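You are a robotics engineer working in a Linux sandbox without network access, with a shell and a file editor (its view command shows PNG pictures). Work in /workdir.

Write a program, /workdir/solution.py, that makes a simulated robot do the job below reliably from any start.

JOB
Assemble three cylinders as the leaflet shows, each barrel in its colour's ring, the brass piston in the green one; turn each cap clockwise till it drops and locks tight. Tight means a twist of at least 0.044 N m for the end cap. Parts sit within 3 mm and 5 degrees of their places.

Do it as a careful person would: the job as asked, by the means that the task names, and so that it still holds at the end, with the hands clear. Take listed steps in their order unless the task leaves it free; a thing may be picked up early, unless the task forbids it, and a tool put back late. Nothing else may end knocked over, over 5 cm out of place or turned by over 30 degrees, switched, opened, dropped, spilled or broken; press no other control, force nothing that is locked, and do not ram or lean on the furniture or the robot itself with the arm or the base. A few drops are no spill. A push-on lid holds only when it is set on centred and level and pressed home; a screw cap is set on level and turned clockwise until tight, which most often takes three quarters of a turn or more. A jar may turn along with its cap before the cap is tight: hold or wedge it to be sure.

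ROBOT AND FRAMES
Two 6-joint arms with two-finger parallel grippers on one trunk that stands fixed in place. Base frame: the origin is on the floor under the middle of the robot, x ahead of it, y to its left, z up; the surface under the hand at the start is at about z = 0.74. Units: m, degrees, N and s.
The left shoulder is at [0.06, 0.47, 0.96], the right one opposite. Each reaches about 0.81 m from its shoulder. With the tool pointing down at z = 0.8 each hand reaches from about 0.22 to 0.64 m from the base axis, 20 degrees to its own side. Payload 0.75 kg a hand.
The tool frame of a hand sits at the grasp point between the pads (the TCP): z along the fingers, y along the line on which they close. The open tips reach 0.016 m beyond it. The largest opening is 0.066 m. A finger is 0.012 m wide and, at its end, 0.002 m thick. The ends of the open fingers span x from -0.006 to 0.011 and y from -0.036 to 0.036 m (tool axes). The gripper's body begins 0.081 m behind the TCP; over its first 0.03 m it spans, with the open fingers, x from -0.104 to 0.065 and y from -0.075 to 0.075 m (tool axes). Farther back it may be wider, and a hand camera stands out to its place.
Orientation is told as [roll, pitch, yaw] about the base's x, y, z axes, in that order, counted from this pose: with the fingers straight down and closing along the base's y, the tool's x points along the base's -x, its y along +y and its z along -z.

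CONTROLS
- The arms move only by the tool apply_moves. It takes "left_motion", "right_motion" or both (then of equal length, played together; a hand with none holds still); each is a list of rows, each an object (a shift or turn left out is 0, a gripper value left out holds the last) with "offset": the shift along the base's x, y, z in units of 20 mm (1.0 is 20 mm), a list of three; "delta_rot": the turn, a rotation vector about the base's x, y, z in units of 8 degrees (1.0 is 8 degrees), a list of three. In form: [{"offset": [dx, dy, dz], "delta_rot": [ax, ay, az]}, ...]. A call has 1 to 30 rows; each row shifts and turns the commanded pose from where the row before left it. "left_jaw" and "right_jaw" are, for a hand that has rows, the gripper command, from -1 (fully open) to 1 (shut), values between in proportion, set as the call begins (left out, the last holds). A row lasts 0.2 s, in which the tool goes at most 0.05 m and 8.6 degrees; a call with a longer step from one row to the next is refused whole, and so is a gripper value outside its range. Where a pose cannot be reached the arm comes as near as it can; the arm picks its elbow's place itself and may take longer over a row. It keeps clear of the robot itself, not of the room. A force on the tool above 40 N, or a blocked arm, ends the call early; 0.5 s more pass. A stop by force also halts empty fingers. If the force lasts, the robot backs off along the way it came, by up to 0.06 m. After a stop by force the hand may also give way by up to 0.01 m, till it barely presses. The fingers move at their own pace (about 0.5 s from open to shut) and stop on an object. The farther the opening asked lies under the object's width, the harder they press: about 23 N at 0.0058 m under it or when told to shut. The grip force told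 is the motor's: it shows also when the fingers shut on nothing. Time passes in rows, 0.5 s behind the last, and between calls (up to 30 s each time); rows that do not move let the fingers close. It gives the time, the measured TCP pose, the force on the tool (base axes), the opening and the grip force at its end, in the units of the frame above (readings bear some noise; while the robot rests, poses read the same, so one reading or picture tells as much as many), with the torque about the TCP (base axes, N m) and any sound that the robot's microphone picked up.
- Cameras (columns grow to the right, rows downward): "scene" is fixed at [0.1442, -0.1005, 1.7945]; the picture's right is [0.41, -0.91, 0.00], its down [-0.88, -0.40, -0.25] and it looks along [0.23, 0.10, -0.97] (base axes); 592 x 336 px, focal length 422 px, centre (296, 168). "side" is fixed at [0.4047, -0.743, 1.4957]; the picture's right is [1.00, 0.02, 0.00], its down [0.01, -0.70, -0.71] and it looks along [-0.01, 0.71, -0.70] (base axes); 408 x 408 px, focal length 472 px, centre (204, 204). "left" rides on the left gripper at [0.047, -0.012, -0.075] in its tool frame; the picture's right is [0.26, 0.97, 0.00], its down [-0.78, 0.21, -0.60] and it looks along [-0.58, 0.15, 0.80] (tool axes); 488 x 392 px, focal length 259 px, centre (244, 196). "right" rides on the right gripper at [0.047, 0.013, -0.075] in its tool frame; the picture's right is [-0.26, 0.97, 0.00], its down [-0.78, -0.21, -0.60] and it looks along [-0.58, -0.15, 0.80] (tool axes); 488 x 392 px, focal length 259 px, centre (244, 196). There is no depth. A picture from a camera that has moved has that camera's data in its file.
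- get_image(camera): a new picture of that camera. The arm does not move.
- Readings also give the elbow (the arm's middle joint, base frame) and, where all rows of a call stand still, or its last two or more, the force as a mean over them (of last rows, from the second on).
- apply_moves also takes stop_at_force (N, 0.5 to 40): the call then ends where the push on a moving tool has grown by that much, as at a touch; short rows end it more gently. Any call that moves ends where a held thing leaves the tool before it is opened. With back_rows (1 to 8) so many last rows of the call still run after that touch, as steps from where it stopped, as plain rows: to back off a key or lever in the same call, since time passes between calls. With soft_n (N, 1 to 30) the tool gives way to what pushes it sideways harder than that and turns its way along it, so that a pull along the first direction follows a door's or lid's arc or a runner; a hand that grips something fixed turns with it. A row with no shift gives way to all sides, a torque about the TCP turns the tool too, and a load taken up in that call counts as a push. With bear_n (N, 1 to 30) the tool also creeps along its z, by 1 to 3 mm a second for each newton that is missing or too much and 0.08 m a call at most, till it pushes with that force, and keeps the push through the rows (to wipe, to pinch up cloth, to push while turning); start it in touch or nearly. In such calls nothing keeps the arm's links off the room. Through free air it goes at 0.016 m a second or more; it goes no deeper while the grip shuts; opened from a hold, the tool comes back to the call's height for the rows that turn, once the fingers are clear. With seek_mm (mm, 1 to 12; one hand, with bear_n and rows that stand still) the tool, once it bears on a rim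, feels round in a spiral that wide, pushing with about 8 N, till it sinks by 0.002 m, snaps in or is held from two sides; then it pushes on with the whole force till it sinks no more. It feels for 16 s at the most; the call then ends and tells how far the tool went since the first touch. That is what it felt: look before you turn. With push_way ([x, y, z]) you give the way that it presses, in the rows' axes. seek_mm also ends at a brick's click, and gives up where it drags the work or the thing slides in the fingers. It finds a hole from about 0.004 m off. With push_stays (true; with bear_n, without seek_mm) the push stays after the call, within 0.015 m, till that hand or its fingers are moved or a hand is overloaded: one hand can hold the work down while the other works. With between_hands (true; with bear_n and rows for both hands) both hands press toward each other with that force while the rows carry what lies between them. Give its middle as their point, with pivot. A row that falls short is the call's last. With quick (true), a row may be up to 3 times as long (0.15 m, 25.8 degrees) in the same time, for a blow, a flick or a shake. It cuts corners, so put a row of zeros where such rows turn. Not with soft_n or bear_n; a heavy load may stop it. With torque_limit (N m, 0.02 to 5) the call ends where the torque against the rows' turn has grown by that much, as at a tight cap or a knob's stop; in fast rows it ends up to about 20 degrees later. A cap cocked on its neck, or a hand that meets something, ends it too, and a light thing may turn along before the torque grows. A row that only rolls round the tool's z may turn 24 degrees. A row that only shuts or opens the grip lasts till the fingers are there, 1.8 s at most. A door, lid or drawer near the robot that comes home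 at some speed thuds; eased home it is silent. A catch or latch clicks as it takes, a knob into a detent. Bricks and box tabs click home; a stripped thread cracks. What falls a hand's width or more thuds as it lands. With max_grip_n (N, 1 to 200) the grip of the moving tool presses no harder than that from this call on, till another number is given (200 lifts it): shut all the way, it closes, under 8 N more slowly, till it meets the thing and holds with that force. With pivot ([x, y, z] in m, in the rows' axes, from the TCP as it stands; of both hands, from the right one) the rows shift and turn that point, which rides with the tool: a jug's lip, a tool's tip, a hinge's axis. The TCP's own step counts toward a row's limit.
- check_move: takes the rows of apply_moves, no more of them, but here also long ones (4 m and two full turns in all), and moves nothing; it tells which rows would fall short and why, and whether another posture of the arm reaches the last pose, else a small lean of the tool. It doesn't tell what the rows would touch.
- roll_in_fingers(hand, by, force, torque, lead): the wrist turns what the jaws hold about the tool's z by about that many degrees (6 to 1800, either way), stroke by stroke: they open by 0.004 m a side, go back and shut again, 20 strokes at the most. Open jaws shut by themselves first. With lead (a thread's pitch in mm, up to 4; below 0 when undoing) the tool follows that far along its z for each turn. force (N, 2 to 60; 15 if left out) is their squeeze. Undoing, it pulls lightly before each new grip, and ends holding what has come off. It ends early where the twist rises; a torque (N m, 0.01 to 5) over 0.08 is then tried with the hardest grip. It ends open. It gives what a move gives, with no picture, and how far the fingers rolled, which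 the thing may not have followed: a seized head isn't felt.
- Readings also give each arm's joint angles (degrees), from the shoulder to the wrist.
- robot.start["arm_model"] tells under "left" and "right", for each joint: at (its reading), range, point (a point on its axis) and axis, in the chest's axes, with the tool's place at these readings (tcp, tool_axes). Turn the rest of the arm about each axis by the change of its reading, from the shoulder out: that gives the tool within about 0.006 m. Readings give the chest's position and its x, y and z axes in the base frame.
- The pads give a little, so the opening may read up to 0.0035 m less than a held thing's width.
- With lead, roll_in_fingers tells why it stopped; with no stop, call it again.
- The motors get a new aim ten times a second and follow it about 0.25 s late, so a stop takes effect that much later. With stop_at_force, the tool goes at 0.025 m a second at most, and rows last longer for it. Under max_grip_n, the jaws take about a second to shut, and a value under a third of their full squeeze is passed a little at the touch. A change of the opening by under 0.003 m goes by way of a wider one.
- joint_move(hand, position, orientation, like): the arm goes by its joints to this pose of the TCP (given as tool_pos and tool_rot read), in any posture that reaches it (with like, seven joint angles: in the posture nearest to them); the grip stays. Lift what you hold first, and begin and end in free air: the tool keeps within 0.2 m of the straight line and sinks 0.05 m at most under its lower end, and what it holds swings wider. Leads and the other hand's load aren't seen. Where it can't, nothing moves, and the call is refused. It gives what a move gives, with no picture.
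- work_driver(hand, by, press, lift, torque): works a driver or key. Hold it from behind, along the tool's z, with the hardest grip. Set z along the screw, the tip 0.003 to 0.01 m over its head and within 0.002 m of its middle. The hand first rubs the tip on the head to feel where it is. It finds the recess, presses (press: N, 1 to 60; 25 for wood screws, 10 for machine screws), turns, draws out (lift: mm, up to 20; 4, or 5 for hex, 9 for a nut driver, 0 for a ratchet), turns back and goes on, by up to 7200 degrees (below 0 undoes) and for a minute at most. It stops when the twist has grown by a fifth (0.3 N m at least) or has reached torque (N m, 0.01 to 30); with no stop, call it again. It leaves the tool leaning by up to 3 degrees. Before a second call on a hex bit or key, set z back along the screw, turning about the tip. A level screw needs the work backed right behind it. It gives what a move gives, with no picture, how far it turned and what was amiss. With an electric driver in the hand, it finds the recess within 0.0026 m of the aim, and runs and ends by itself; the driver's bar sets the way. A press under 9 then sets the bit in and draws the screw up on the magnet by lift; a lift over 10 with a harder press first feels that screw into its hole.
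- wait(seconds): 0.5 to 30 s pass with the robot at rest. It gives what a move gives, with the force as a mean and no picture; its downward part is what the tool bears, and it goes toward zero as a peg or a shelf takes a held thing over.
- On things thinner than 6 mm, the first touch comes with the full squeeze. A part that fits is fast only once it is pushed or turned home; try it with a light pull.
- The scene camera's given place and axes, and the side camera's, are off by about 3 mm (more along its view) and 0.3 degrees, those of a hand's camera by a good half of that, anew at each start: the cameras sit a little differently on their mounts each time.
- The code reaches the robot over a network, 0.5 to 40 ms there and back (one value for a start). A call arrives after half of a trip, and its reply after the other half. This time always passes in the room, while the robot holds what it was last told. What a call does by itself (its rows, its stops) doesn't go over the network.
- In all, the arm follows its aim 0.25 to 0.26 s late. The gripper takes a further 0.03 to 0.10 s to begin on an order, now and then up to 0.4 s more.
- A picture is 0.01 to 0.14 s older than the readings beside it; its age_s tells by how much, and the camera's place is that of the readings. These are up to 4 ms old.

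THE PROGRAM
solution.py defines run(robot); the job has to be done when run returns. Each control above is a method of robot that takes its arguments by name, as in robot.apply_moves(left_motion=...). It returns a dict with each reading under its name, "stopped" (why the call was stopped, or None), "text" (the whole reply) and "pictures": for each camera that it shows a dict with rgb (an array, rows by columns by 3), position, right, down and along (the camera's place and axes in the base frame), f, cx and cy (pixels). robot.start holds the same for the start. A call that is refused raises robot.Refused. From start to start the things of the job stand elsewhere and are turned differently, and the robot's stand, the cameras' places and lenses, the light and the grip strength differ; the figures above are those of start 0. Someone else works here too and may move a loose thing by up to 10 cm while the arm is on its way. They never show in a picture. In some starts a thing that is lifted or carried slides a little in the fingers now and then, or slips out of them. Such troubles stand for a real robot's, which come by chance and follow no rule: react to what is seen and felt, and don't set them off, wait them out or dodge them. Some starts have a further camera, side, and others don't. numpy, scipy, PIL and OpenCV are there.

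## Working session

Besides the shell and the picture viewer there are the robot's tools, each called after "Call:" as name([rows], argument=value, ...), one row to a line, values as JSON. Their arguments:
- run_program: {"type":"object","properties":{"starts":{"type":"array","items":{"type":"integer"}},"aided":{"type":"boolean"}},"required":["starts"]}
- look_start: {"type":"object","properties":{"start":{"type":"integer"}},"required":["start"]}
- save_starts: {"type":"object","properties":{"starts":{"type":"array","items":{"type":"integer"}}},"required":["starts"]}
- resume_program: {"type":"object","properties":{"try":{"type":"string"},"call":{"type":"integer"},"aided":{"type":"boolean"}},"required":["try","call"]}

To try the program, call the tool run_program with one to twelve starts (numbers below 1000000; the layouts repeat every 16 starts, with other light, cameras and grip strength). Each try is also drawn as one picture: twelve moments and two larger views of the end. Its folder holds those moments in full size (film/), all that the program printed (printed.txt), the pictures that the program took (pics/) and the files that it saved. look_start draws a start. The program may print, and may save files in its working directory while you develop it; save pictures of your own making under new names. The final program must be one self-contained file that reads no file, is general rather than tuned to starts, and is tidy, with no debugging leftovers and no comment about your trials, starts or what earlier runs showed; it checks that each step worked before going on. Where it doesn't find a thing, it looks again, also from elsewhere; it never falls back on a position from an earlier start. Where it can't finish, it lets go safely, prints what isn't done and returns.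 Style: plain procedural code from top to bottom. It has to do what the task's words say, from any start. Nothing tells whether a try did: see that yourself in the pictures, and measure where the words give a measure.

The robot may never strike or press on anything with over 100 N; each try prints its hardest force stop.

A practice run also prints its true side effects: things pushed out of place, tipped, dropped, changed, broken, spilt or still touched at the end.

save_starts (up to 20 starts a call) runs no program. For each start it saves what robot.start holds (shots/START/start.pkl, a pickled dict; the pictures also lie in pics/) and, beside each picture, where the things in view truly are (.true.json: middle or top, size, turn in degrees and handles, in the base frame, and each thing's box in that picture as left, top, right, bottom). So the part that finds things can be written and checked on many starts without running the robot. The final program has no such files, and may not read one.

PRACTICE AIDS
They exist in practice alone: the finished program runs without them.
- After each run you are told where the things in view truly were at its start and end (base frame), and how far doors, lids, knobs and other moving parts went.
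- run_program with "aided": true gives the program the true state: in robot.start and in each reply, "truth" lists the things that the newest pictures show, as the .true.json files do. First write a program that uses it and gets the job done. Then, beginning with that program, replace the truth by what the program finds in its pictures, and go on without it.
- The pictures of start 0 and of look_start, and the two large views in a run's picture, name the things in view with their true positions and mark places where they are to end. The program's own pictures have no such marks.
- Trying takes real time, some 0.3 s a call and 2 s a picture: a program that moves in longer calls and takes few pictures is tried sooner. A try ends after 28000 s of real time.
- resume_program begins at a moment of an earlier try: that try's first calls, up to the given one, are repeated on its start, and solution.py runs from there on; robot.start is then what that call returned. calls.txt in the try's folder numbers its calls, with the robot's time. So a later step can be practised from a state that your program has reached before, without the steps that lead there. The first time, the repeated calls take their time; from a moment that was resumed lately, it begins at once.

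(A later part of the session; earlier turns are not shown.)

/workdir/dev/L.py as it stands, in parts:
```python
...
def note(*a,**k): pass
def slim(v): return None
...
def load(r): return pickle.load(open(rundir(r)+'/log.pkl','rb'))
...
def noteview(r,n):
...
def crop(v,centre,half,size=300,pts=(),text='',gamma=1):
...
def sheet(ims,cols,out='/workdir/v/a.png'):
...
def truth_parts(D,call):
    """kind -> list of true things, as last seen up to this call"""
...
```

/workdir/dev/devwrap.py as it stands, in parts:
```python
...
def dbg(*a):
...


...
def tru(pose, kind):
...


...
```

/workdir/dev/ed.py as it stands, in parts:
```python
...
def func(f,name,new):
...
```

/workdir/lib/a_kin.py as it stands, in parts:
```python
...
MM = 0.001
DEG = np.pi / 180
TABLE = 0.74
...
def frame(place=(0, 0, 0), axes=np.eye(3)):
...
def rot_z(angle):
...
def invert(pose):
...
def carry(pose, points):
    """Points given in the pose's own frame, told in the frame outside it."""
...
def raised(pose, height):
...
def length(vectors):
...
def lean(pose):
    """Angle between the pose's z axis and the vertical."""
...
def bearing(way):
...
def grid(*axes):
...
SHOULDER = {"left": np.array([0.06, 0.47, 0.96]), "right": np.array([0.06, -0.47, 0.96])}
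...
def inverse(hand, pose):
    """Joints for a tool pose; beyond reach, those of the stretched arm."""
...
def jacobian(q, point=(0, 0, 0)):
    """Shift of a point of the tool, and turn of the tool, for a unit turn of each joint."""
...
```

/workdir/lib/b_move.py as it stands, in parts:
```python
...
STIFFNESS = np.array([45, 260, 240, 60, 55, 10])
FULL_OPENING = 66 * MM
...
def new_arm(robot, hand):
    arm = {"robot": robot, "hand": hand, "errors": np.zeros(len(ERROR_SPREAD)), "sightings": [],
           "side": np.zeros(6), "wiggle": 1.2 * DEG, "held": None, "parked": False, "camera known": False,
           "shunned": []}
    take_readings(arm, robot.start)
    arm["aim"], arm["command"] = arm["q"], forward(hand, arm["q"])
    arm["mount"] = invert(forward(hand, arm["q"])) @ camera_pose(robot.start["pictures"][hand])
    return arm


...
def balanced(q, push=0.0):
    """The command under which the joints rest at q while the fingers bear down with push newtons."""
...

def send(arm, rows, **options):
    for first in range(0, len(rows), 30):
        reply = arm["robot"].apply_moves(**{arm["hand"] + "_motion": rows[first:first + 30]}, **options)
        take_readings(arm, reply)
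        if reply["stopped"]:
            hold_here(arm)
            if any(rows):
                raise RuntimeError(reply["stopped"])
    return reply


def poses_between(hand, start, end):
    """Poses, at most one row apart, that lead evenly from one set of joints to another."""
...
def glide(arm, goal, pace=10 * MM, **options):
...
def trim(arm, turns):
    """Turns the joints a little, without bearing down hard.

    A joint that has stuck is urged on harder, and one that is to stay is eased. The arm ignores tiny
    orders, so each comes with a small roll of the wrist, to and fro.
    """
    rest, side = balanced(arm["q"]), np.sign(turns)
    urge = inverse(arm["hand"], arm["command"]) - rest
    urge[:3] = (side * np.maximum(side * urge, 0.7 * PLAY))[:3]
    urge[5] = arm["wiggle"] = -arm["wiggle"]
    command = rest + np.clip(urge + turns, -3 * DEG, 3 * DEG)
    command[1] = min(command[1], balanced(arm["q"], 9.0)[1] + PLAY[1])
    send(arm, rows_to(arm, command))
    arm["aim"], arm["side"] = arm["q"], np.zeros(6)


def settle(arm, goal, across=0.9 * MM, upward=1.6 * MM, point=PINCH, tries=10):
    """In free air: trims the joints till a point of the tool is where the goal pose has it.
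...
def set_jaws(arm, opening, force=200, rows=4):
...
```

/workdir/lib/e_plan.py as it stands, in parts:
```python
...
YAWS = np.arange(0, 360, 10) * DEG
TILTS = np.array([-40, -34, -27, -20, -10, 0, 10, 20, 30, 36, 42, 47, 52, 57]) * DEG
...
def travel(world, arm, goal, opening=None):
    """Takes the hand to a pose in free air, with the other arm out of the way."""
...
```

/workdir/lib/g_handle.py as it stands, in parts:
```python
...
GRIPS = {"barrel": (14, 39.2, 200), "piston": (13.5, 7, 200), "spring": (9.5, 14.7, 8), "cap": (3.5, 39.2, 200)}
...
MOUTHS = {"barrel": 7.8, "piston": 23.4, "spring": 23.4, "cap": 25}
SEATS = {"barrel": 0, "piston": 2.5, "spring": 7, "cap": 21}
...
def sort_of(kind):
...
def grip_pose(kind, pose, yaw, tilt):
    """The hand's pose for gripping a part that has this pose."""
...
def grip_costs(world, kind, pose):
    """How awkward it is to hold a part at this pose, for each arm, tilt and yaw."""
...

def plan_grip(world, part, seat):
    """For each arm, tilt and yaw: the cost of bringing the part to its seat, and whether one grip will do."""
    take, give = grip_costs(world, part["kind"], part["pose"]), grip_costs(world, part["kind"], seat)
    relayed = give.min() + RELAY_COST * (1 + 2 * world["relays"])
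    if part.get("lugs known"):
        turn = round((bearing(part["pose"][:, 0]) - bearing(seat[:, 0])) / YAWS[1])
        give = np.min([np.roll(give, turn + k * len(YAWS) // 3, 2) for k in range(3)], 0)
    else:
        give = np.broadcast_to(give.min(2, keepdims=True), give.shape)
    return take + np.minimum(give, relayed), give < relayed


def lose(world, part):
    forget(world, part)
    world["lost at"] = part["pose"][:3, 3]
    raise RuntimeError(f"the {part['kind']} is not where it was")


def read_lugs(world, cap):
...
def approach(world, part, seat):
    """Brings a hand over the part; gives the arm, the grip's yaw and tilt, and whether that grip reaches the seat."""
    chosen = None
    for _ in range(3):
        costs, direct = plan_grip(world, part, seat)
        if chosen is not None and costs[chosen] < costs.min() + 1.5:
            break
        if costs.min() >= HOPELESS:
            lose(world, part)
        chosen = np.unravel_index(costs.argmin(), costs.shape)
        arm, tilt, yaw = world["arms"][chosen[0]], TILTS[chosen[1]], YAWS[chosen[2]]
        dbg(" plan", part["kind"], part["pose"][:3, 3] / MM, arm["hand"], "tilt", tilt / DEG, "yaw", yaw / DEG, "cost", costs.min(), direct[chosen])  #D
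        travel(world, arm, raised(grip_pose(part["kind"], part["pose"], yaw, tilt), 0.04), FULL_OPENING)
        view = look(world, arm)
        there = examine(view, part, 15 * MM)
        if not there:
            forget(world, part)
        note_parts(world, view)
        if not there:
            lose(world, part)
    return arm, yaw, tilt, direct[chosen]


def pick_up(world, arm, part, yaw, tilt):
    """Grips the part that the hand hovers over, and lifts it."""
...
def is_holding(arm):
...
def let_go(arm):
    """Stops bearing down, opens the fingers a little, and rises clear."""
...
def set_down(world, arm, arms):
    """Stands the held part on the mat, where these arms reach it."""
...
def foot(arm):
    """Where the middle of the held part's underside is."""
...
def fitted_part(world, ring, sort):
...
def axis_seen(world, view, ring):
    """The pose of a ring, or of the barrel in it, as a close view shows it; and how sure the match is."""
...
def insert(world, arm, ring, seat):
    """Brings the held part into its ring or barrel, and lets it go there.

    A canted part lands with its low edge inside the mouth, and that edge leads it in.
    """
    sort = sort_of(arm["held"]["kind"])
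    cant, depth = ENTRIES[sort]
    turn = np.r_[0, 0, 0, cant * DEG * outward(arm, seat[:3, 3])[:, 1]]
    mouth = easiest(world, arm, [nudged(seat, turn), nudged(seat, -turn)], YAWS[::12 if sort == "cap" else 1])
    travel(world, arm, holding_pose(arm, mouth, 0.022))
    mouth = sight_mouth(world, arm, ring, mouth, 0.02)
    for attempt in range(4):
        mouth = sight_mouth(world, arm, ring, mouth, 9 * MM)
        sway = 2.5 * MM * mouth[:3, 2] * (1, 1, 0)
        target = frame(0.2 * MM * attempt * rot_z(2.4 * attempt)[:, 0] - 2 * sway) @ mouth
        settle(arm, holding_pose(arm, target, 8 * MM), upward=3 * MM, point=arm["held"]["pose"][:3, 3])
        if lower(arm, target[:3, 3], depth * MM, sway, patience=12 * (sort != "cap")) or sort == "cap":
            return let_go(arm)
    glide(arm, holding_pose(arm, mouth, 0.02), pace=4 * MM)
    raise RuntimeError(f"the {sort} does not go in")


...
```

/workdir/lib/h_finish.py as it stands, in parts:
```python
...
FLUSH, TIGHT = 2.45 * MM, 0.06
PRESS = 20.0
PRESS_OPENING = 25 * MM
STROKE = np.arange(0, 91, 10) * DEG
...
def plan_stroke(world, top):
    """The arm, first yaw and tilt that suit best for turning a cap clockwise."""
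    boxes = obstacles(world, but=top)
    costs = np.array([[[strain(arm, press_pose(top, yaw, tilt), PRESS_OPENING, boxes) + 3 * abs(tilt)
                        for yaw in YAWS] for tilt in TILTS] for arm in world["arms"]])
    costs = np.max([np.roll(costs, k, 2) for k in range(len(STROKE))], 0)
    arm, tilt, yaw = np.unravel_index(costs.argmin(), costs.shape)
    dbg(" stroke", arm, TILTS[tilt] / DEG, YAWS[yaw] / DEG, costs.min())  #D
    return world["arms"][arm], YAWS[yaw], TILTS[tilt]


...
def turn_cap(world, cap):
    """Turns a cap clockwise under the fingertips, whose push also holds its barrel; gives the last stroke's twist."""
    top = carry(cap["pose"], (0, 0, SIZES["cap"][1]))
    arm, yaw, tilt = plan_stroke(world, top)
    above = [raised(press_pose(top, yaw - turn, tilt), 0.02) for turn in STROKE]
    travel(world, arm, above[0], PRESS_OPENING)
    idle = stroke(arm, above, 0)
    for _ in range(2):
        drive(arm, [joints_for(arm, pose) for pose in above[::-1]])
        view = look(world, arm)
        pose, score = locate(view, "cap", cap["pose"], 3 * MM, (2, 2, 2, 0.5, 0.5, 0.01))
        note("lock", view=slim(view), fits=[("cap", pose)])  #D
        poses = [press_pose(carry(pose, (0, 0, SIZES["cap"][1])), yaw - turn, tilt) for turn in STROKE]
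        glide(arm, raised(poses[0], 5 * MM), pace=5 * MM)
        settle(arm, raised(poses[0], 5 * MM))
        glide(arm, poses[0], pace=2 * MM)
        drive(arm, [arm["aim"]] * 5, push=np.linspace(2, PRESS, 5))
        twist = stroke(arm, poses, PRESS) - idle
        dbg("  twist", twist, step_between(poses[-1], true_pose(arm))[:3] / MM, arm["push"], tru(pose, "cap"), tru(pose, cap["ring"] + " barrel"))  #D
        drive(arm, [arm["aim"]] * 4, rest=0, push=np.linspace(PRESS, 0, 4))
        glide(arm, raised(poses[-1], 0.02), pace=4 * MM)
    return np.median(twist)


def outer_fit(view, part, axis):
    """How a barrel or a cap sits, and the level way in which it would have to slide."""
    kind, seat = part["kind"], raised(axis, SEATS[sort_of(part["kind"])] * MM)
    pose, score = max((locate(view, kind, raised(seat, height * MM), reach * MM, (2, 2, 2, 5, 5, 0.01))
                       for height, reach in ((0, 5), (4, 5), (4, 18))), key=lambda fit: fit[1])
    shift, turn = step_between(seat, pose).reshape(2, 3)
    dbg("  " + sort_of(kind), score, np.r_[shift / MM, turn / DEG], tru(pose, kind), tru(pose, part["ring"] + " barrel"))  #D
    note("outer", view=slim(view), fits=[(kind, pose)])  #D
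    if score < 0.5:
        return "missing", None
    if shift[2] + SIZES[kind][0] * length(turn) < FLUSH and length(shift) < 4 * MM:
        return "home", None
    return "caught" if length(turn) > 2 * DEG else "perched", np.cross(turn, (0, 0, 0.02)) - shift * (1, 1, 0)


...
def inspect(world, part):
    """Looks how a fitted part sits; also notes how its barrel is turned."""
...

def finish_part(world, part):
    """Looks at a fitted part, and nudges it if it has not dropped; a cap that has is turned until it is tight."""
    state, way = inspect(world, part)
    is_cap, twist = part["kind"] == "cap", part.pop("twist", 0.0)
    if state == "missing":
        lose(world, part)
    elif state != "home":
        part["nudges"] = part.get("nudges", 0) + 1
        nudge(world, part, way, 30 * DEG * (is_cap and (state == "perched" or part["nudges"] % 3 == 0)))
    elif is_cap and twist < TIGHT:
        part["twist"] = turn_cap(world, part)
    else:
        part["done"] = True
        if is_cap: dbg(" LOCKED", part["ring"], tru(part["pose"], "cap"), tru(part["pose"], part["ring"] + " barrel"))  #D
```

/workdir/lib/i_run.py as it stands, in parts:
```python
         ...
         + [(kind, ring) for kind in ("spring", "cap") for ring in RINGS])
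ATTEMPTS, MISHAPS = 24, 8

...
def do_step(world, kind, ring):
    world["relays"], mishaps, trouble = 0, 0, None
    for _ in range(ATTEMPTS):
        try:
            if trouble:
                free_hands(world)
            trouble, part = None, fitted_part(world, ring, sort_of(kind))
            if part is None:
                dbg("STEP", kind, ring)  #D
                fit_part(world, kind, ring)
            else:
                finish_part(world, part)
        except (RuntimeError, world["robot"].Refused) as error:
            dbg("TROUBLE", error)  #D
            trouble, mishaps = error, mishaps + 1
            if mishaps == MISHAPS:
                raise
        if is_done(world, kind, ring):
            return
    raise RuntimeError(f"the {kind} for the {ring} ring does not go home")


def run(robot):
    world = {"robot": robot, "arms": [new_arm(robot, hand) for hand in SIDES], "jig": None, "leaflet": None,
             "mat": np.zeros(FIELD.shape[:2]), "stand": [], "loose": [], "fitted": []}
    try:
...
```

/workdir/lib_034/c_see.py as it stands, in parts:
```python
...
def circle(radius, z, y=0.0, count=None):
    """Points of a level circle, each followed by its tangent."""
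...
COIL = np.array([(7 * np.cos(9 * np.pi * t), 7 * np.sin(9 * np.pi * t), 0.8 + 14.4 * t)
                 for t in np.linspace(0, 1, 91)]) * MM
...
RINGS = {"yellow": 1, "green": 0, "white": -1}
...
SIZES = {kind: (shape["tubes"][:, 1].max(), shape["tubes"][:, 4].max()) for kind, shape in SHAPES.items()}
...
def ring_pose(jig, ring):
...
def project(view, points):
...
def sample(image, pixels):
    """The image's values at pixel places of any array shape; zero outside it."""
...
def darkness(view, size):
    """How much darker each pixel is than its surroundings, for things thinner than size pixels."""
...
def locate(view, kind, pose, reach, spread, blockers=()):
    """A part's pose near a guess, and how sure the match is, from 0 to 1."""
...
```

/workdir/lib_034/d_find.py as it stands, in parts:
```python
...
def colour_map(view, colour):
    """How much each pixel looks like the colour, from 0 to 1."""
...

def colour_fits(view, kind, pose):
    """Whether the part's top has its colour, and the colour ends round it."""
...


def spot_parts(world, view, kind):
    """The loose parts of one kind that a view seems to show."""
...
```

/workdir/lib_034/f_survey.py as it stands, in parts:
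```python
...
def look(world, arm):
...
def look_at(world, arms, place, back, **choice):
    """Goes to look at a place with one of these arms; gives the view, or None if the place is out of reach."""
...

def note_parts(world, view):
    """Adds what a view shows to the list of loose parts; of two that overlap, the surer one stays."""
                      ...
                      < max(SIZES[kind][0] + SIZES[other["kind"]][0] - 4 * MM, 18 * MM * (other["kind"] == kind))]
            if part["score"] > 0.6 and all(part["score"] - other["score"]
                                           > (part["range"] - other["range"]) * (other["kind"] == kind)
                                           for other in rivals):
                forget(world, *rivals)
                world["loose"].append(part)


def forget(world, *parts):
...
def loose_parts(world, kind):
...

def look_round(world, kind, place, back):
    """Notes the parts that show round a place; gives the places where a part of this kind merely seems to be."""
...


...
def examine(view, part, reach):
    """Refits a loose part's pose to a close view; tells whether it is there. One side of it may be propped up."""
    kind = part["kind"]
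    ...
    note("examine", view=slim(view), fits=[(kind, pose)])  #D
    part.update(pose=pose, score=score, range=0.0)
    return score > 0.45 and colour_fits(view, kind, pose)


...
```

View /workdir/v/a.png

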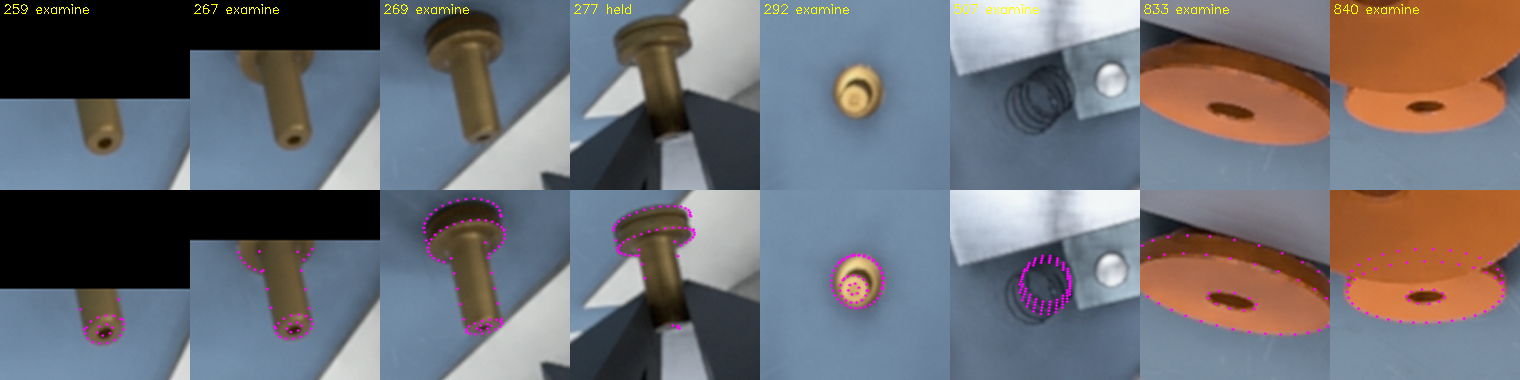

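```bash
cd /workdir/dev; cat > t46.py <<'EOF'
from L import *
ims=[]
for d in ['035_start1','033_start4','034_start1','033_start1']+sys.argv[1:]:
    D=load(d); m=[n for n in D['notes'] if n['tag']=='mat'][0]; world=dict(jig=m['jig'],leaflet=m['leaflet'],fitted=[],loose=[],stand=[])
    for n in [n for n in D['notes'] if n['tag'] in('examine','survey','search')]:
        c=n['view']['call']; t=[x for x in truth_parts(D,c) if x[0]=='spring' and x[2]['tilt']>10 and x[1][2]<.75]
        if not t: continue
        at=t[0][1]+np.r_[(m['jig'][:2,3]-[.02,.02]+.025)%.05-.025,0]
        if length(n['view']['camera'][:3,3]-at)>.33: continue
        v=noteview(d,n)
        if sample(v['clear'],project(v,at))<.99: continue
        p=dict(kind='spring',pose=frame((*at[:2],TABLE))); s0=locate(v,'spring',p['pose'],5*MM,(4,4,.05,.5,.5,.1))[1]
        import L as _L; _L.dbg=lambda *a:0
        examine(v,p,8*MM); sp=[q['score'] for q in spot_parts(world,v,'spring') if length(q['pose'][:2,3]-at[:2])<.012]
        ims.append((length(v['camera'][:3,3]-at),crop(v,at+(0,0,.008),int(4.5/length(v['camera'][:3,3]-at)),150,[project(v,carry(p['pose'],COIL[::3]))],text='%.0f>%.0f l%.0f %s'%(s0*100,p['score']*100,lean(p['pose'])/DEG,''.join('s%.0f'%(100*x) for x in sp)),gamma=.8)))
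ims.sort(key=lambda x:x[0]); print(len(ims)); sheet([x[1] for x in ims[:30]],10)
EOF
python3 t46.py
```

```text
45
```

View /workdir/v/a.png

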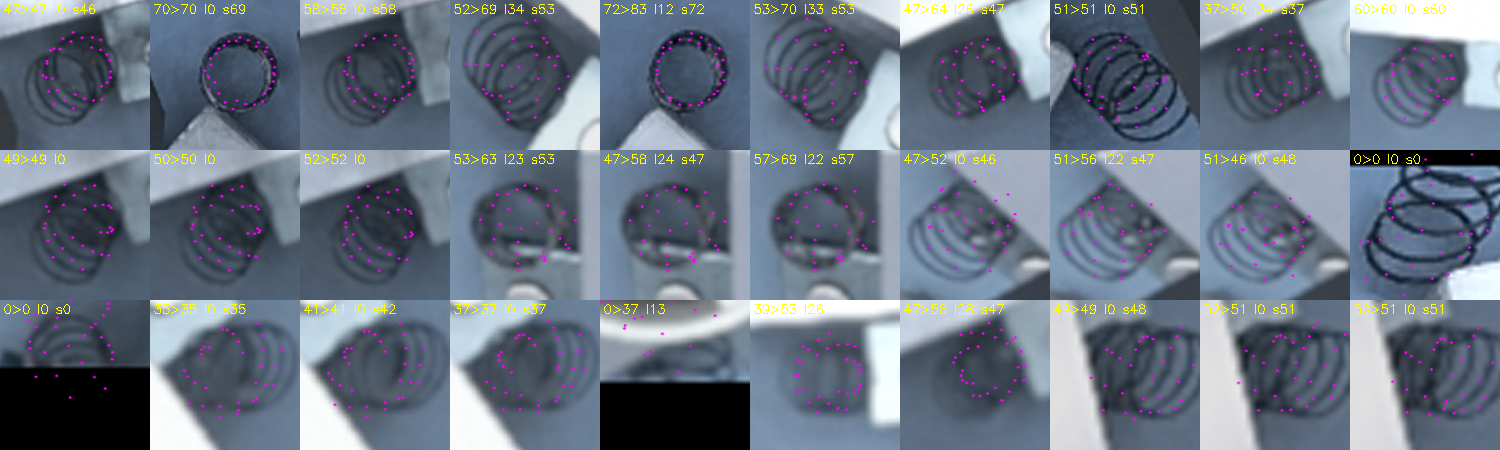

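```bash
cd /workdir/dev; cat > t47.py <<'EOF'
from L import *
import multiprocessing as mp
def job(d):
    out=[]
    D=load(d); m=[n for n in D['notes'] if n['tag']=='mat'][0]; world=dict(jig=m['jig'],leaflet=m['leaflet'],fitted=[],loose=[],stand=[])
    off=np.r_[(m['jig'][:2,3]-[.02,.02]+.025)%.05-.025,0]
    N=[n for n in D['notes'] if n['tag'] in('survey','search')][:24]+[n for n in D['notes'] if n['tag']=='examine'][::1 if d[-1] in '14' else 2]
    for n in N:
        c=n['view']['call']; T=[x for x in truth_parts(D,c) if x[0]=='spring']; v=noteview(d,n)
        for p in spot_parts(world,v,'spring'):
            if p['score']<.3 or min(length(ring_pose(m['jig'],r)[:2,3]-p['pose'][:2,3]) for r in RINGS)<.03 and n['tag']!='survey': continue
            t=[x for x in T if length((x[1]+off-p['pose'][:3,3])[:2])<.014]
            lab='false' if not t else 'propped' if t[0][2]['tilt']>10 else 'true'
            if lab=='false' and p['score']<.42: continue
            u=np.round(project(v,p['pose'][:3,3]+(0,0,.008))).astype(int); a=np.maximum(u-70,0); b=u+70
            w={k:v[k][a[1]:b[1],a[0]:b[0]].copy() for k in('image','clear')}; w.update(camera=v['camera'],f=v['f'],middle=v['middle']-a)
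            out.append((lab,p,w,d,c))
    return out
R=sum(mp.Pool(2).map(job,['035_start1','033_start4','034_start1','033_start3','033_start10','034_start13','034_start15','034_start2']),[])
pickle.dump(R,open('/tmp/springs.pkl','wb'))
for lab in('true','propped','false'): print(lab,sum(r[0]==lab for r in R),sum(r[0]==lab and r[1]['range']<.2 for r in R))
EOF
time python3 t47.py
cat > t48.py <<'EOF'
from L import *
import L, multiprocessing as mp
L.dbg=lambda *a:0
R=pickle.load(open('/tmp/springs.pkl','rb')); R=[r for i,r in enumerate(R) if r[0]!='true' or i%3==0]
def make(hp,sig,ks,floor):
  def coil_match(view, pose):
    middle = carry(pose, (0, 0, 8 * MM))
    scale = view["f"] * MM / max(carry(invert(view["camera"]), middle)[2], 0.05)
    half = int(14 * scale) + 2
    corner = np.round(project(view, middle)).astype(int) - half
    window = np.s_[corner[1]:corner[1] + 2 * half, corner[0]:corner[0] + 2 * half]
    clear = view["clear"][window] > 0
    if corner.min() < 0 or clear.shape != (2 * half, 2 * half) or clear.mean() < 0.4: return 0.0
    drawn = np.zeros((6 * half, 6 * half), np.uint8)
    wire = np.round(((project(view, carry(pose, COIL)) - corner) * 3 + 1) * 16).astype(np.int32)
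    cv2.polylines(drawn, [wire], False, 255, max(1, round(3 * scale - 1)), cv2.LINE_AA, 4)
    drawn = cv2.resize(drawn, clear.shape, interpolation=cv2.INTER_AREA).astype(np.float32)
    a, b = ((x-hp*cv2.GaussianBlur(x,(0,0),1+sig*scale))[clear] for x in (cv2.GaussianBlur(drawn, (0, 0), 0.9), darkness(view, 4 * int(ks * scale) + 5)[window]))
    return float(np.mean((a - a.mean()) * b) / ((a.std() + 1) * np.hypot(b.std(), floor)))
  return coil_match
def job(P):
    L.coil_match=make(*P); S={}
    for lab,p,v,d,c in R:
        near=p['range']<.2; p=dict(p); v=dict(v)
        if near: examine(v,p,4*MM)
        else: p['score']=locate(v,'spring',p['pose'],2*MM,(4,4,.05,.5,.5,.1))[1]
        S.setdefault((near,lab),[]).append(p['score'])
    return str(P)+' '+' '.join('%s %s'%(k[1][0]+'fn'[int(k[0])],np.round(100*np.percentile(S[k],[50,90,100] if k[1]=='false' else [5,25,50])).astype(int)) for k in sorted(S))
print(*mp.Pool(2).map(job,eval(sys.argv[1])),sep='\n')
EOF
time python3 t48.py "[(0,1,1.5,.02),(.7,1,1.5,.015),(1,1,1.5,.012),(1,2,1.5,.015),(0,1,.5,.02),(.7,1,.5,.015)]"
```

```text
true 153 43
propped 24 12
false 231 78
(0, 1, 1.5, 0.02) ff [50 60 80] pf [37 41 50] tf [46 67 72] fn [48 61 68] pn [49 58 59] tn [71 78 81]
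(0.7, 1, 1.5, 0.015) ff [36 47 75] pf [24 27 29] tf [35 47 57] fn [33 48 64] pn [43 48 52] tn [63 67 71]
(1, 1, 1.5, 0.012) ff [29 42 78] pf [15 17 23] tf [30 36 52] fn [26 41 61] pn [32 39 44] tn [53 61 65]
(1, 2, 1.5, 0.015) ff [34 47 79] pf [17 24 25] tf [31 46 56] fn [34 49 66] pn [39 46 50] tn [64 66 70]
(0, 1, 0.5, 0.02) ff [43 56 80] pf [30 35 40] tf [43 58 64] fn [32 50 62] pn [41 44 59] tn [58 62 68]
(0.7, 1, 0.5, 0.015) ff [31 46 75] pf [17 22 26] tf [32 41 48] fn [22 38 54] pn [32 39 43] tn [49 53 60]
real	0m43.174s
user	1m19.406s
sys	0m1.228s

real	3m13.141s
user	6m17.934s
sys	0m0.147s
```

```bash
cd /workdir/dev; python3 - <<'EOF'
from L import *
R=pickle.load(open('/tmp/springs.pkl','rb')); ims=[]
for near in (True,False):
    F=sorted([r for r in R if r[0]=='false' and (r[1]['range']<.2)==near],key=lambda r:-r[1]['score'])
    for lab,p,v,d,c in F[:48:2]: ims.append(crop(v,p['pose'][:3,3]+(0,0,.008),int(7/p['range']),110,[project(v,carry(p['pose'],COIL[::9]))],text='%.0f'%(100*p['score']),gamma=.8))
sheet(ims,12)
EOF
```

```text
(no output)
```

View /workdir/v/a.png

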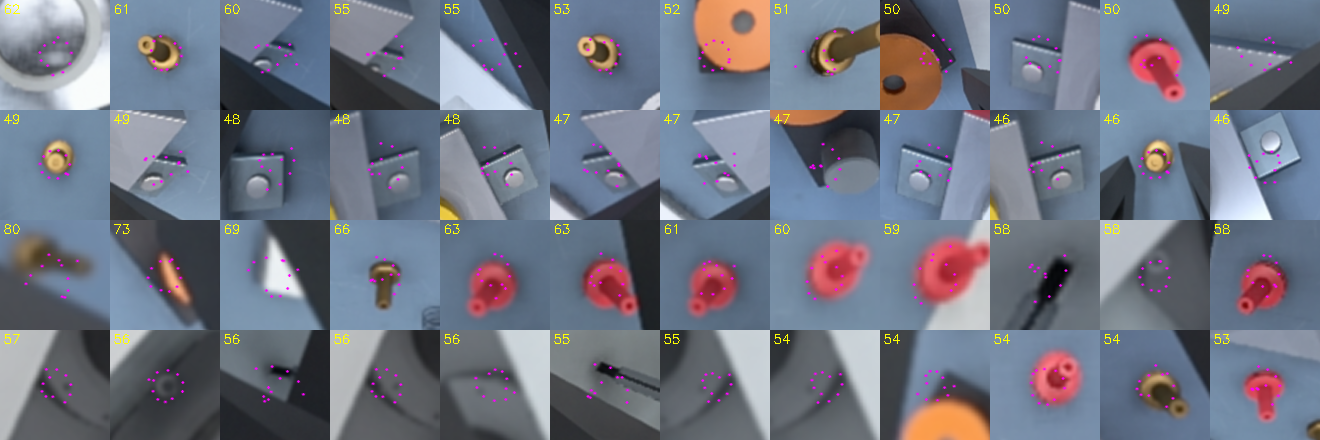

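```bash
cd /workdir/dev; python3 - <<'EOF'
from L import *
R=pickle.load(open('/tmp/springs.pkl','rb'))
for ks,pc in ((1.5,20),(.5,20),(.25,20),(.5,10),(.25,35)):
  S={};C={}
  for lab,p,v,d,c in R:
    mid=carry(p['pose'],(0,0,8*MM)); scale=v['f']*MM/carry(invert(v['camera']),mid)[2]
    px=project(v,mid)+scale*np.array([circle(r,0,count=36)[:,:2]/MM for r in np.arange(4,12,.5)])
    dk=sample(darkness(v,4*int(ks*scale)+5),px).max(0); ok=sample(v['clear'],px).min(0)>.99
    col=sample(sum(colour_map(v,k) for k in('red','brass','cap')),px[:6]).mean()
    k=(p['range']<.2,lab); C.setdefault(k,[]).append(col)
    if col<.15: S.setdefault(k,[]).append(np.percentile(dk[ok],pc) if ok.mean()>.4 else 0)
  print(ks,pc,' '.join('%s %s'%(k[1][0]+'fn'[int(k[0])],np.round(100*np.percentile(S[k],[50,75,90,100] if k[1]=='false' else [0,5,25,50])).astype(int)) for k in sorted(S)))
print(' '.join('%s %s'%(k[1][0]+'fn'[int(k[0])],np.round(100*np.percentile(C[k],[50,75,90,100])).astype(int)) for k in sorted(S)))
EOF
```

```text
1.5 20 ff [ 2  8 13 29] pf [ 0  3  8 13] tf [ 0  4 12 20] fn [16 19 27 37] pn [17 18 19 24] tn [ 0 22 30 35]
0.5 20 ff [ 1  3  6 26] pf [0 2 4 7] tf [ 0  3  9 15] fn [ 4 10 16 29] pn [11 11 12 14] tn [ 0  9 20 27]
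0.25 20 ff [ 1  3  6 26] pf [0 2 4 7] tf [ 0  3  9 15] fn [ 4 10 15 29] pn [11 11 12 14] tn [ 0  9 18 24]
0.5 10 ff [ 1  2  4 16] pf [0 2 3 6] tf [ 0  2  7 12] fn [ 2  2  4 10] pn [ 9  9 11 12] tn [ 0  6 14 20]
0.25 35 ff [ 4  8 10 47] pf [1 3 6 9] tf [ 0  5 12 20] fn [ 7 14 23 32] pn [13 13 15 16] tn [ 0 16 22 28]
ff [  0  61 100 136] pf [0 0 0 0] tf [0 0 0 0] fn [  0   0 101 158] pn [0 0 0 0] tn [0 0 0 0]
```

```bash
cd /workdir; dev/e <<'EOF'
sub('b','''           "shunned": []}''','''           "shunned": [], "elbow slack": 0.0}''')
sub('b','''                raise RuntimeError(reply["stopped"])
    return reply
''','''                raise RuntimeError(reply["stopped"])
    torque = jacobian(arm["q"])[:, 2] @ np.r_[reply[arm["hand"] + "_force"], reply[arm["hand"] + "_torque"]]
    slack = (inverse(arm["hand"], arm["command"]) - balanced(arm["q"]))[2] + torque / STIFFNESS[2]
    arm["elbow slack"] += 0.3 * (np.clip(slack, -1.5 * DEG, 1.5 * DEG) - arm["elbow slack"])
''')
sub('b','''def send(arm, rows, **options):
''','''def send(arm, rows, **options):
    """Plays the rows, and notes how far the elbow's command lies from where its motor would be idle."""
''')
sub('b','''    rest, side = balanced(arm["q"]), np.sign(turns)
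''','''    rest, side = balanced(arm["q"]), np.sign(turns)
    rest[2] += arm["elbow slack"]
''')
func('d','colour_fits','''
def is_ringed(view, pose):
    """Whether a thin dark line runs all round the place of a spring, with nothing coloured inside."""
    middle = carry(pose, (0, 0, 8 * MM))
    scale = view["f"] * MM / max(carry(invert(view["camera"]), middle)[2], 0.05)
    pixels = project(view, middle) + scale * np.arange(4, 12, 0.5)[:, None, None] * circle(1, 0, count=36)[:, :2] / MM
    shown = sample(view["clear"], pixels).min(0) > 0.99
    dark = sample(darkness(view, 4 * int(scale / 2) + 5), pixels).max(0)
    coloured = sum(sample(colour_map(view, colour), pixels[:6]).mean() for colour in ("red", "brass", "cap"))
    return shown.mean() > 0.4 and np.percentile(dark[shown], 10) > 0.045 and coloured < 0.15


def looks_right(view, kind, pose):
    """Whether a part's top has its colour."""
    if kind == "spring":
        return is_ringed(view, pose)
    radius, height = np.array(SIZES[kind]) / MM
    face = circle(radius - 2, 4.2) if "piston" in kind else circle(18.8, height)
    pixels = project(view, carry(pose, face[:, :3]))
    return sample(colour_map(view, kind.split()[0]), pixels).sum() > 0.45 * sample(view["clear"], pixels).sum()
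''')
sub('d','colour_fits','looks_right')
sub('f','''    """Refits a loose part's pose to a close view; tells whether it is there. One side of it may be propped up."""''','''    """Refits a loose part's pose to a close view; tells whether its shape is there. One side may be propped up."""''')
sub('f','return score > 0.45 and colour_fits(view, kind, pose)','return score > 0.38')
sub('f','''            if part["score"] > 0.6 and all(part["score"] - other["score"]
                                           > (part["range"] - other["range"]) * (other["kind"] == kind)
                                           for other in rivals):
''','''            needed = [other["score"] + (part["range"] - other["range"]) * (other["kind"] == kind) for other in rivals]
            if part["score"] > max([(0.48 if kind == "spring" else 0.6) + doubt(world, part), *needed]):
''')
sub('f','''def note_parts(world, view):''','''def doubt(world, part):
    """How much surer a find must be, where such a part has been gone for in vain."""
    return 0.12 * sum(kind == part["kind"] and length(place - part["pose"][:2, 3]) < 12 * MM
                      for kind, place in world["misses"])


def note_parts(world, view):''')
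func('f','look_round','')
func('f','search','''
def look_round(world, kind, place):
    """Notes the parts that show round a place, and looks closer where a part of this kind merely seems to be."""
    view = look_at(world, world["arms"], place, 0.2)
    if view is None:
        return
    note("search", view=slim(view), at=np.array(place))  #D
    note_parts(world, view)
    hints = [part for part in spot_parts(world, view, kind) if part["score"] > 0.3 + doubt(world, part)]
    for hint in sorted(hints, key=lambda part: -part["score"])[:2]:
        if not loose_parts(world, kind):
            view = look_at(world, world["arms"], hint["pose"][:3, 3], 0.06)
            if view and examine(view, hint, 10 * MM) and looks_right(view, kind, hint["pose"]):
                world["loose"].append(hint)


def search(world, kind):
    """Looks for a part: first round the place where one was lost, then all over the table."""
    jig = world["jig"][:3, 3]
    places = list(grid([jig[0] - 0.14, jig[0] + 0.16], jig[1] + np.linspace(-0.36, 0.36, 5), [TABLE]))
    places.sort(key=lambda place: length(place - world["lost at"]))
    for place in [(*world["lost at"][:2], TABLE), *places]:
        look_round(world, kind, place + 0.06 * (world["vain searches"] > 0) * rot_z(2.4 * world["vain searches"])[:, 0])
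        if loose_parts(world, kind):
            return
    world["misses"].clear()
    world["vain searches"] += 1
    raise RuntimeError(f"no {kind} is to be seen")
''')
sub('g','''    world["lost at"] = part["pose"][:3, 3]
''','''    world["lost at"] = part["pose"][:3, 3]
    world["misses"].append((part["kind"], part["pose"][:2, 3]))
''')
sub('f','''    part.update(pose=pose, score=score, range=0.0)
    return score > 0.38''','''    if score > 0.38:
        part.update(pose=pose, score=score, range=0.0)
    return score > 0.38''')
sub('g','yaw, tilt), 0.04), FULL_OPENING)','yaw, tilt), 0.04 * np.cos(tilt)), FULL_OPENING)')
sub('g','there = examine(view, part, 15 * MM)\n','there = examine(view, part, 15 * MM) and (tilt > 33 * DEG or looks_right(view, part["kind"], part["pose"]))\n')
sub('g','''patience=12 * (sort != "cap")) or sort == "cap":
            return let_go(arm)
''','''patience=12 * (sort != "cap")):
            return let_go(arm)
        if sort == "cap" and np.all(abs(foot(arm) - target[:3, 3]) < (1.5 * MM, 1.5 * MM, 3 * MM)):
            return let_go(arm)
''')
sub('g','''    A canted part lands with its low edge inside the mouth, and that edge leads it in.
''','''    A canted part lands with its low edge inside the mouth, and that edge leads it in. A cap is only set on.
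''')
func('g','fit_part','''
def mouth_pose(world, kind, ring):
    barrel = fitted_part(world, ring, "barrel")
    return raised(barrel["pose"] if barrel else ring_pose(world["jig"], ring), MOUTHS[sort_of(kind)] * MM)


def choose_part(world, kind, ring):
    """The loose part of this kind that is surest and easiest to bring to the ring."""
    if not loose_parts(world, kind):
        search(world, kind)
    return min(loose_parts(world, kind), key=lambda part: (
        plan_grip(world, part, mouth_pose(world, kind, ring))[0].min() + 60 * max(0.65 - part["score"], 0)))


def fit_part(world, part, ring):
    """Moves a part: into its place if one grip will do, or else to where the next grip can."""
    kind, seat = part["kind"], mouth_pose(world, part["kind"], ring)
    if kind == "cap" and not part.get("lugs known"):
        read_lugs(world, part)
    arm, yaw, tilt, direct = approach(world, part, seat)
    pick_up(world, arm, part, yaw, tilt)
    forget(world, fitted_part(world, ring, sort_of(kind)))
    if direct:
        try:
            insert(world, arm, ring, seat)
        finally:
            if not is_holding(arm):
                pose = raised(ring_pose(world["jig"], ring), SEATS[sort_of(kind)] * MM)
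                world["fitted"].append({"kind": kind, "ring": ring, "pose": pose, "done": False, "nudges": 0})
    else:
        nearest = min(world["arms"], key=lambda other: length(seat[:3, 3] - SHOULDER[other["hand"]]))
        set_down(world, arm, [arm, nearest])
        world["relays"] += 1
''')
sub('i','fit_part(world, kind, ring)','fit_part(world, choose_part(world, kind, ring), ring)')
sub('i','''"loose": [], "fitted": []}''','''"loose": [], "fitted": [], "misses": [],
             "vain searches": 0}''')
sub('i','ATTEMPTS, MISHAPS = 24, 8','ATTEMPTS, MISHAPS = 30, 10')
sub('h','if score < 0.5:','if score < 0.45 or not looks_right(view, kind, pose):')
func('h','nudge','''
def nudge(world, part, way):
    """Slides a part that has not dropped the given way, by closing the fingers gently round its barrel's axis."""
    place = ring_pose(world["jig"], part["ring"])[:3, 3]
    shift = min(0.7 * MM, 5 * MM - length(way)) * rot_z(bearing(way))[:, 0]
    shift[2] = (NUDGE_HEIGHTS[sort_of(part["kind"])] - GRIPS["cap"][0]) * MM
    costs = grip_costs(world, "cap", frame(place + shift * (0, 0, 1))) + 20 * np.cos(YAWS - bearing(way)) ** 2
    arm, tilt, yaw = cheapest(world, costs)
    travel(world, arm, raised(grip_pose("cap", frame(place + shift), yaw, tilt), 0.02), 58 * MM)
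    place = axis_seen(world, look(world, arm), part["ring"])[0][:3, 3]
    goal = grip_pose("cap", frame(place + shift), yaw, tilt)
    glide(arm, goal, pace=3 * MM)
    if settle(arm, goal, across=0.6 * MM, upward=0.8 * MM) or settle(arm, goal, across=1.2 * MM, upward=1.2 * MM):
        set_jaws(arm, 0, 3, rows=8)
    dbg("NOTE n%d" % (arm["opening"] / MM))  #D
    let_go(arm)
''')
sub('h','''PRESS = 20.0
''','''# The fingertips' height over the jig's plate for a nudge, in millimetres.
NUDGE_HEIGHTS = {"barrel": 18, "piston": 30, "spring": 28, "cap": 26.5}
PRESS = 20.0
''')
sub('h','''    arm, tilt, yaw = np.unravel_index(costs.argmin(), costs.shape)
    dbg(" stroke", arm, TILTS[tilt] / DEG, YAWS[yaw] / DEG, costs.min())  #D
    return world["arms"][arm], YAWS[yaw], TILTS[tilt]
''','''    dbg(" stroke", cheapest(world, costs)[0]["hand"], np.degrees(cheapest(world, costs)[1:]), costs.min())  #D
    return cheapest(world, costs)
''')
sub('h','The arm, first yaw and tilt that','The arm, tilt and first yaw that')
sub('h','arm, yaw, tilt = plan_stroke','arm, tilt, yaw = plan_stroke')
sub('g','''def plan_grip(world, part, seat):''','''def cheapest(world, costs):
    arm, tilt, yaw = np.unravel_index(costs.argmin(), costs.shape)
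    return world["arms"][arm], TILTS[tilt], YAWS[yaw]


def plan_grip(world, part, seat):''')
sub('g','''world["arms"][chosen[0]], TILTS[chosen[1]], YAWS[chosen[2]]''','cheapest(world, costs)')
func('h','finish_part','''
def finish_part(world, part):
    """Looks at a fitted part, and helps it on if it has not dropped; a cap that has is turned until it is tight."""
    state, way = inspect(world, part)
    is_cap, twist = part["kind"] == "cap", part.pop("twist", 0.0)
    if state == "missing":
        lose(world, part)
    elif is_cap and state != "home" and part["nudges"] >= (3 if state == "caught" else 1):
        # Its lugs rest on the barrel's ledges, so it is set on anew, a little farther clockwise.
        pose = mouth_pose(world, "cap", part["ring"]) @ frame((0, 0, -MM), rot_z(37 * DEG))
        dbg("NOTE again")  #D
        fit_part(world, {"kind": "cap", "pose": pose, "lugs known": True}, part["ring"])
    elif state != "home":
        part["nudges"] += 1
        nudge(world, part, way)
    elif is_cap and twist < TIGHT:
        part["twist"] = turn_cap(world, part)
    else:
        part["done"] = True
        if is_cap: dbg(" LOCKED", part["ring"], tru(part["pose"], "cap"), tru(part["pose"], part["ring"] + " barrel"))  #D
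''')
EOF
grep -h -B1 -A0 "LOCKED" runs/035*/dbg.txt | grep -c LOCKED; grep -h "twist" runs/035_start1[23]/dbg.txt | sed -E 's/  */ /g; s/T<(cap|barrel) [0-9,-]+ //g' | cut -c1-130
```

```text
11
[489] twist [0.28 0.18 0.2 0.2 0.26 0.18 0.23 0.2 0.2 ] [ 0.49 -1.93 2.41] 26.90 y0 t4> y-70 t0>
[513] twist [0.11 0.07 0.12 0.01 0.04 0.02 0.05 0.11 0.2 ] [-0.65 -1.53 -0.45] 24.70 y-83 t0> y-87 t0>
[914] twist [0. 0. 0.11 0.13 0.13 0.15 0.14 0.1 0.07] [1.13 0.73 1.1 ] 19.40 y41 t0> y57 t0>
[930] twist [0.14 0.01 0.11 0.12 0.13 0.09 0.13 0.11 0.05] [0.52 0.47 1.56] 19.90 y-48 t0> y-32 t0>
[1049] twist [-0.03 0.04 0.03 0.01 0.18 0.14 0.06 0.19 0.17] [ 0.76 -0.38 1.97] 26.40 y175 t0> y37 t0>
[1067] twist [0.11 0.12 0.23 0.16 0.19 0.13 0.14 0.22 0.11] [-0.38 0.78 2.19] 29.10 y90 t0> y-48 t0>
[652] twist [0.03 0.08 0.05 0.08 0.17 0.15 0.1 0.13 0.08] [ 0.94 -0.76 1.44] 20.60 y17 t0> y159 t0>
[668] twist [0.15 0.15 0.13 0.2 0.21 0.14 0.15 0.19 0.07] [ 0.68 -0.53 1.58] 21.50 y-72 t0> y70 t0>
[801] twist [0.06 0.02 0.14 0.13 0.18 0.13 0.11 0.18 0.14] [-1.66 0.42 0.8 ] 20.20 y-120 t0> y-10 t0>
[818] twist [0.12 0.13 0.19 0.02 0.1 0.06 0.12 0.14 0.15] [-1.1 0.3 0.91] 22.70 y159 t0> y-90 t0>
```

```bash
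cd /workdir && wc -l lib/*.py && cat build.py && cat exp/x2.py && ls
```

```text
  138 lib/a_kin.py
  170 lib/b_move.py
  339 lib/c_see.py
  148 lib/d_find.py
  148 lib/e_plan.py
  213 lib/f_survey.py
  316 lib/g_handle.py
  152 lib/h_finish.py
   67 lib/i_run.py
 1691 total
import sys,glob,re
# build.py [exp/file.py | dev | final] [out]
mode=sys.argv[1]; out=sys.argv[2] if len(sys.argv)>2 else 'solution.py'
src=''.join(open(f).read() for f in sorted(glob.glob('/workdir/lib/*.py')))
if mode=='final': src=''.join(l for l in src.splitlines(True) if not l.rstrip().endswith('#D'))
else:
    if mode!='dev': src+='\n\n'+open(mode).read()
    src+=open('/workdir/dev/devwrap.py').read()
compile(src,out,'exec'); open(out,'w').write(src)
# faults on purpose: wrong lug phases, pistons and springs let go off centre on the rim
_turned = turned_to_lug
_offs = [60, 35, -35]
def turned_to_lug(view, cap):
    return _turned(view, cap) @ frame(axes=rot_z((_offs.pop(0) if _offs else 0) * DEG))
_lower = lower
_n = [0]
def lower(arm, place, depth, sway=np.zeros(3), patience=0):
    s = sort_of(arm["held"]["kind"])
    if patience:
        _n[0] += 1
        _lower(arm, place + {"barrel": 2.5, "piston": 2.5, "spring": 3.5}[s] * MM * rot_z(2.0 * _n[0])[:, 0], depth, sway, 0)
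        return True
    return _lower(arm, place, depth, sway, patience)
build.py
dev
exp
lib
lib_034
lib_ok033
lib_old1
lib_old2
lib_old3
pics
runs
shots
solution.py
solution_033.py
start0
v
```

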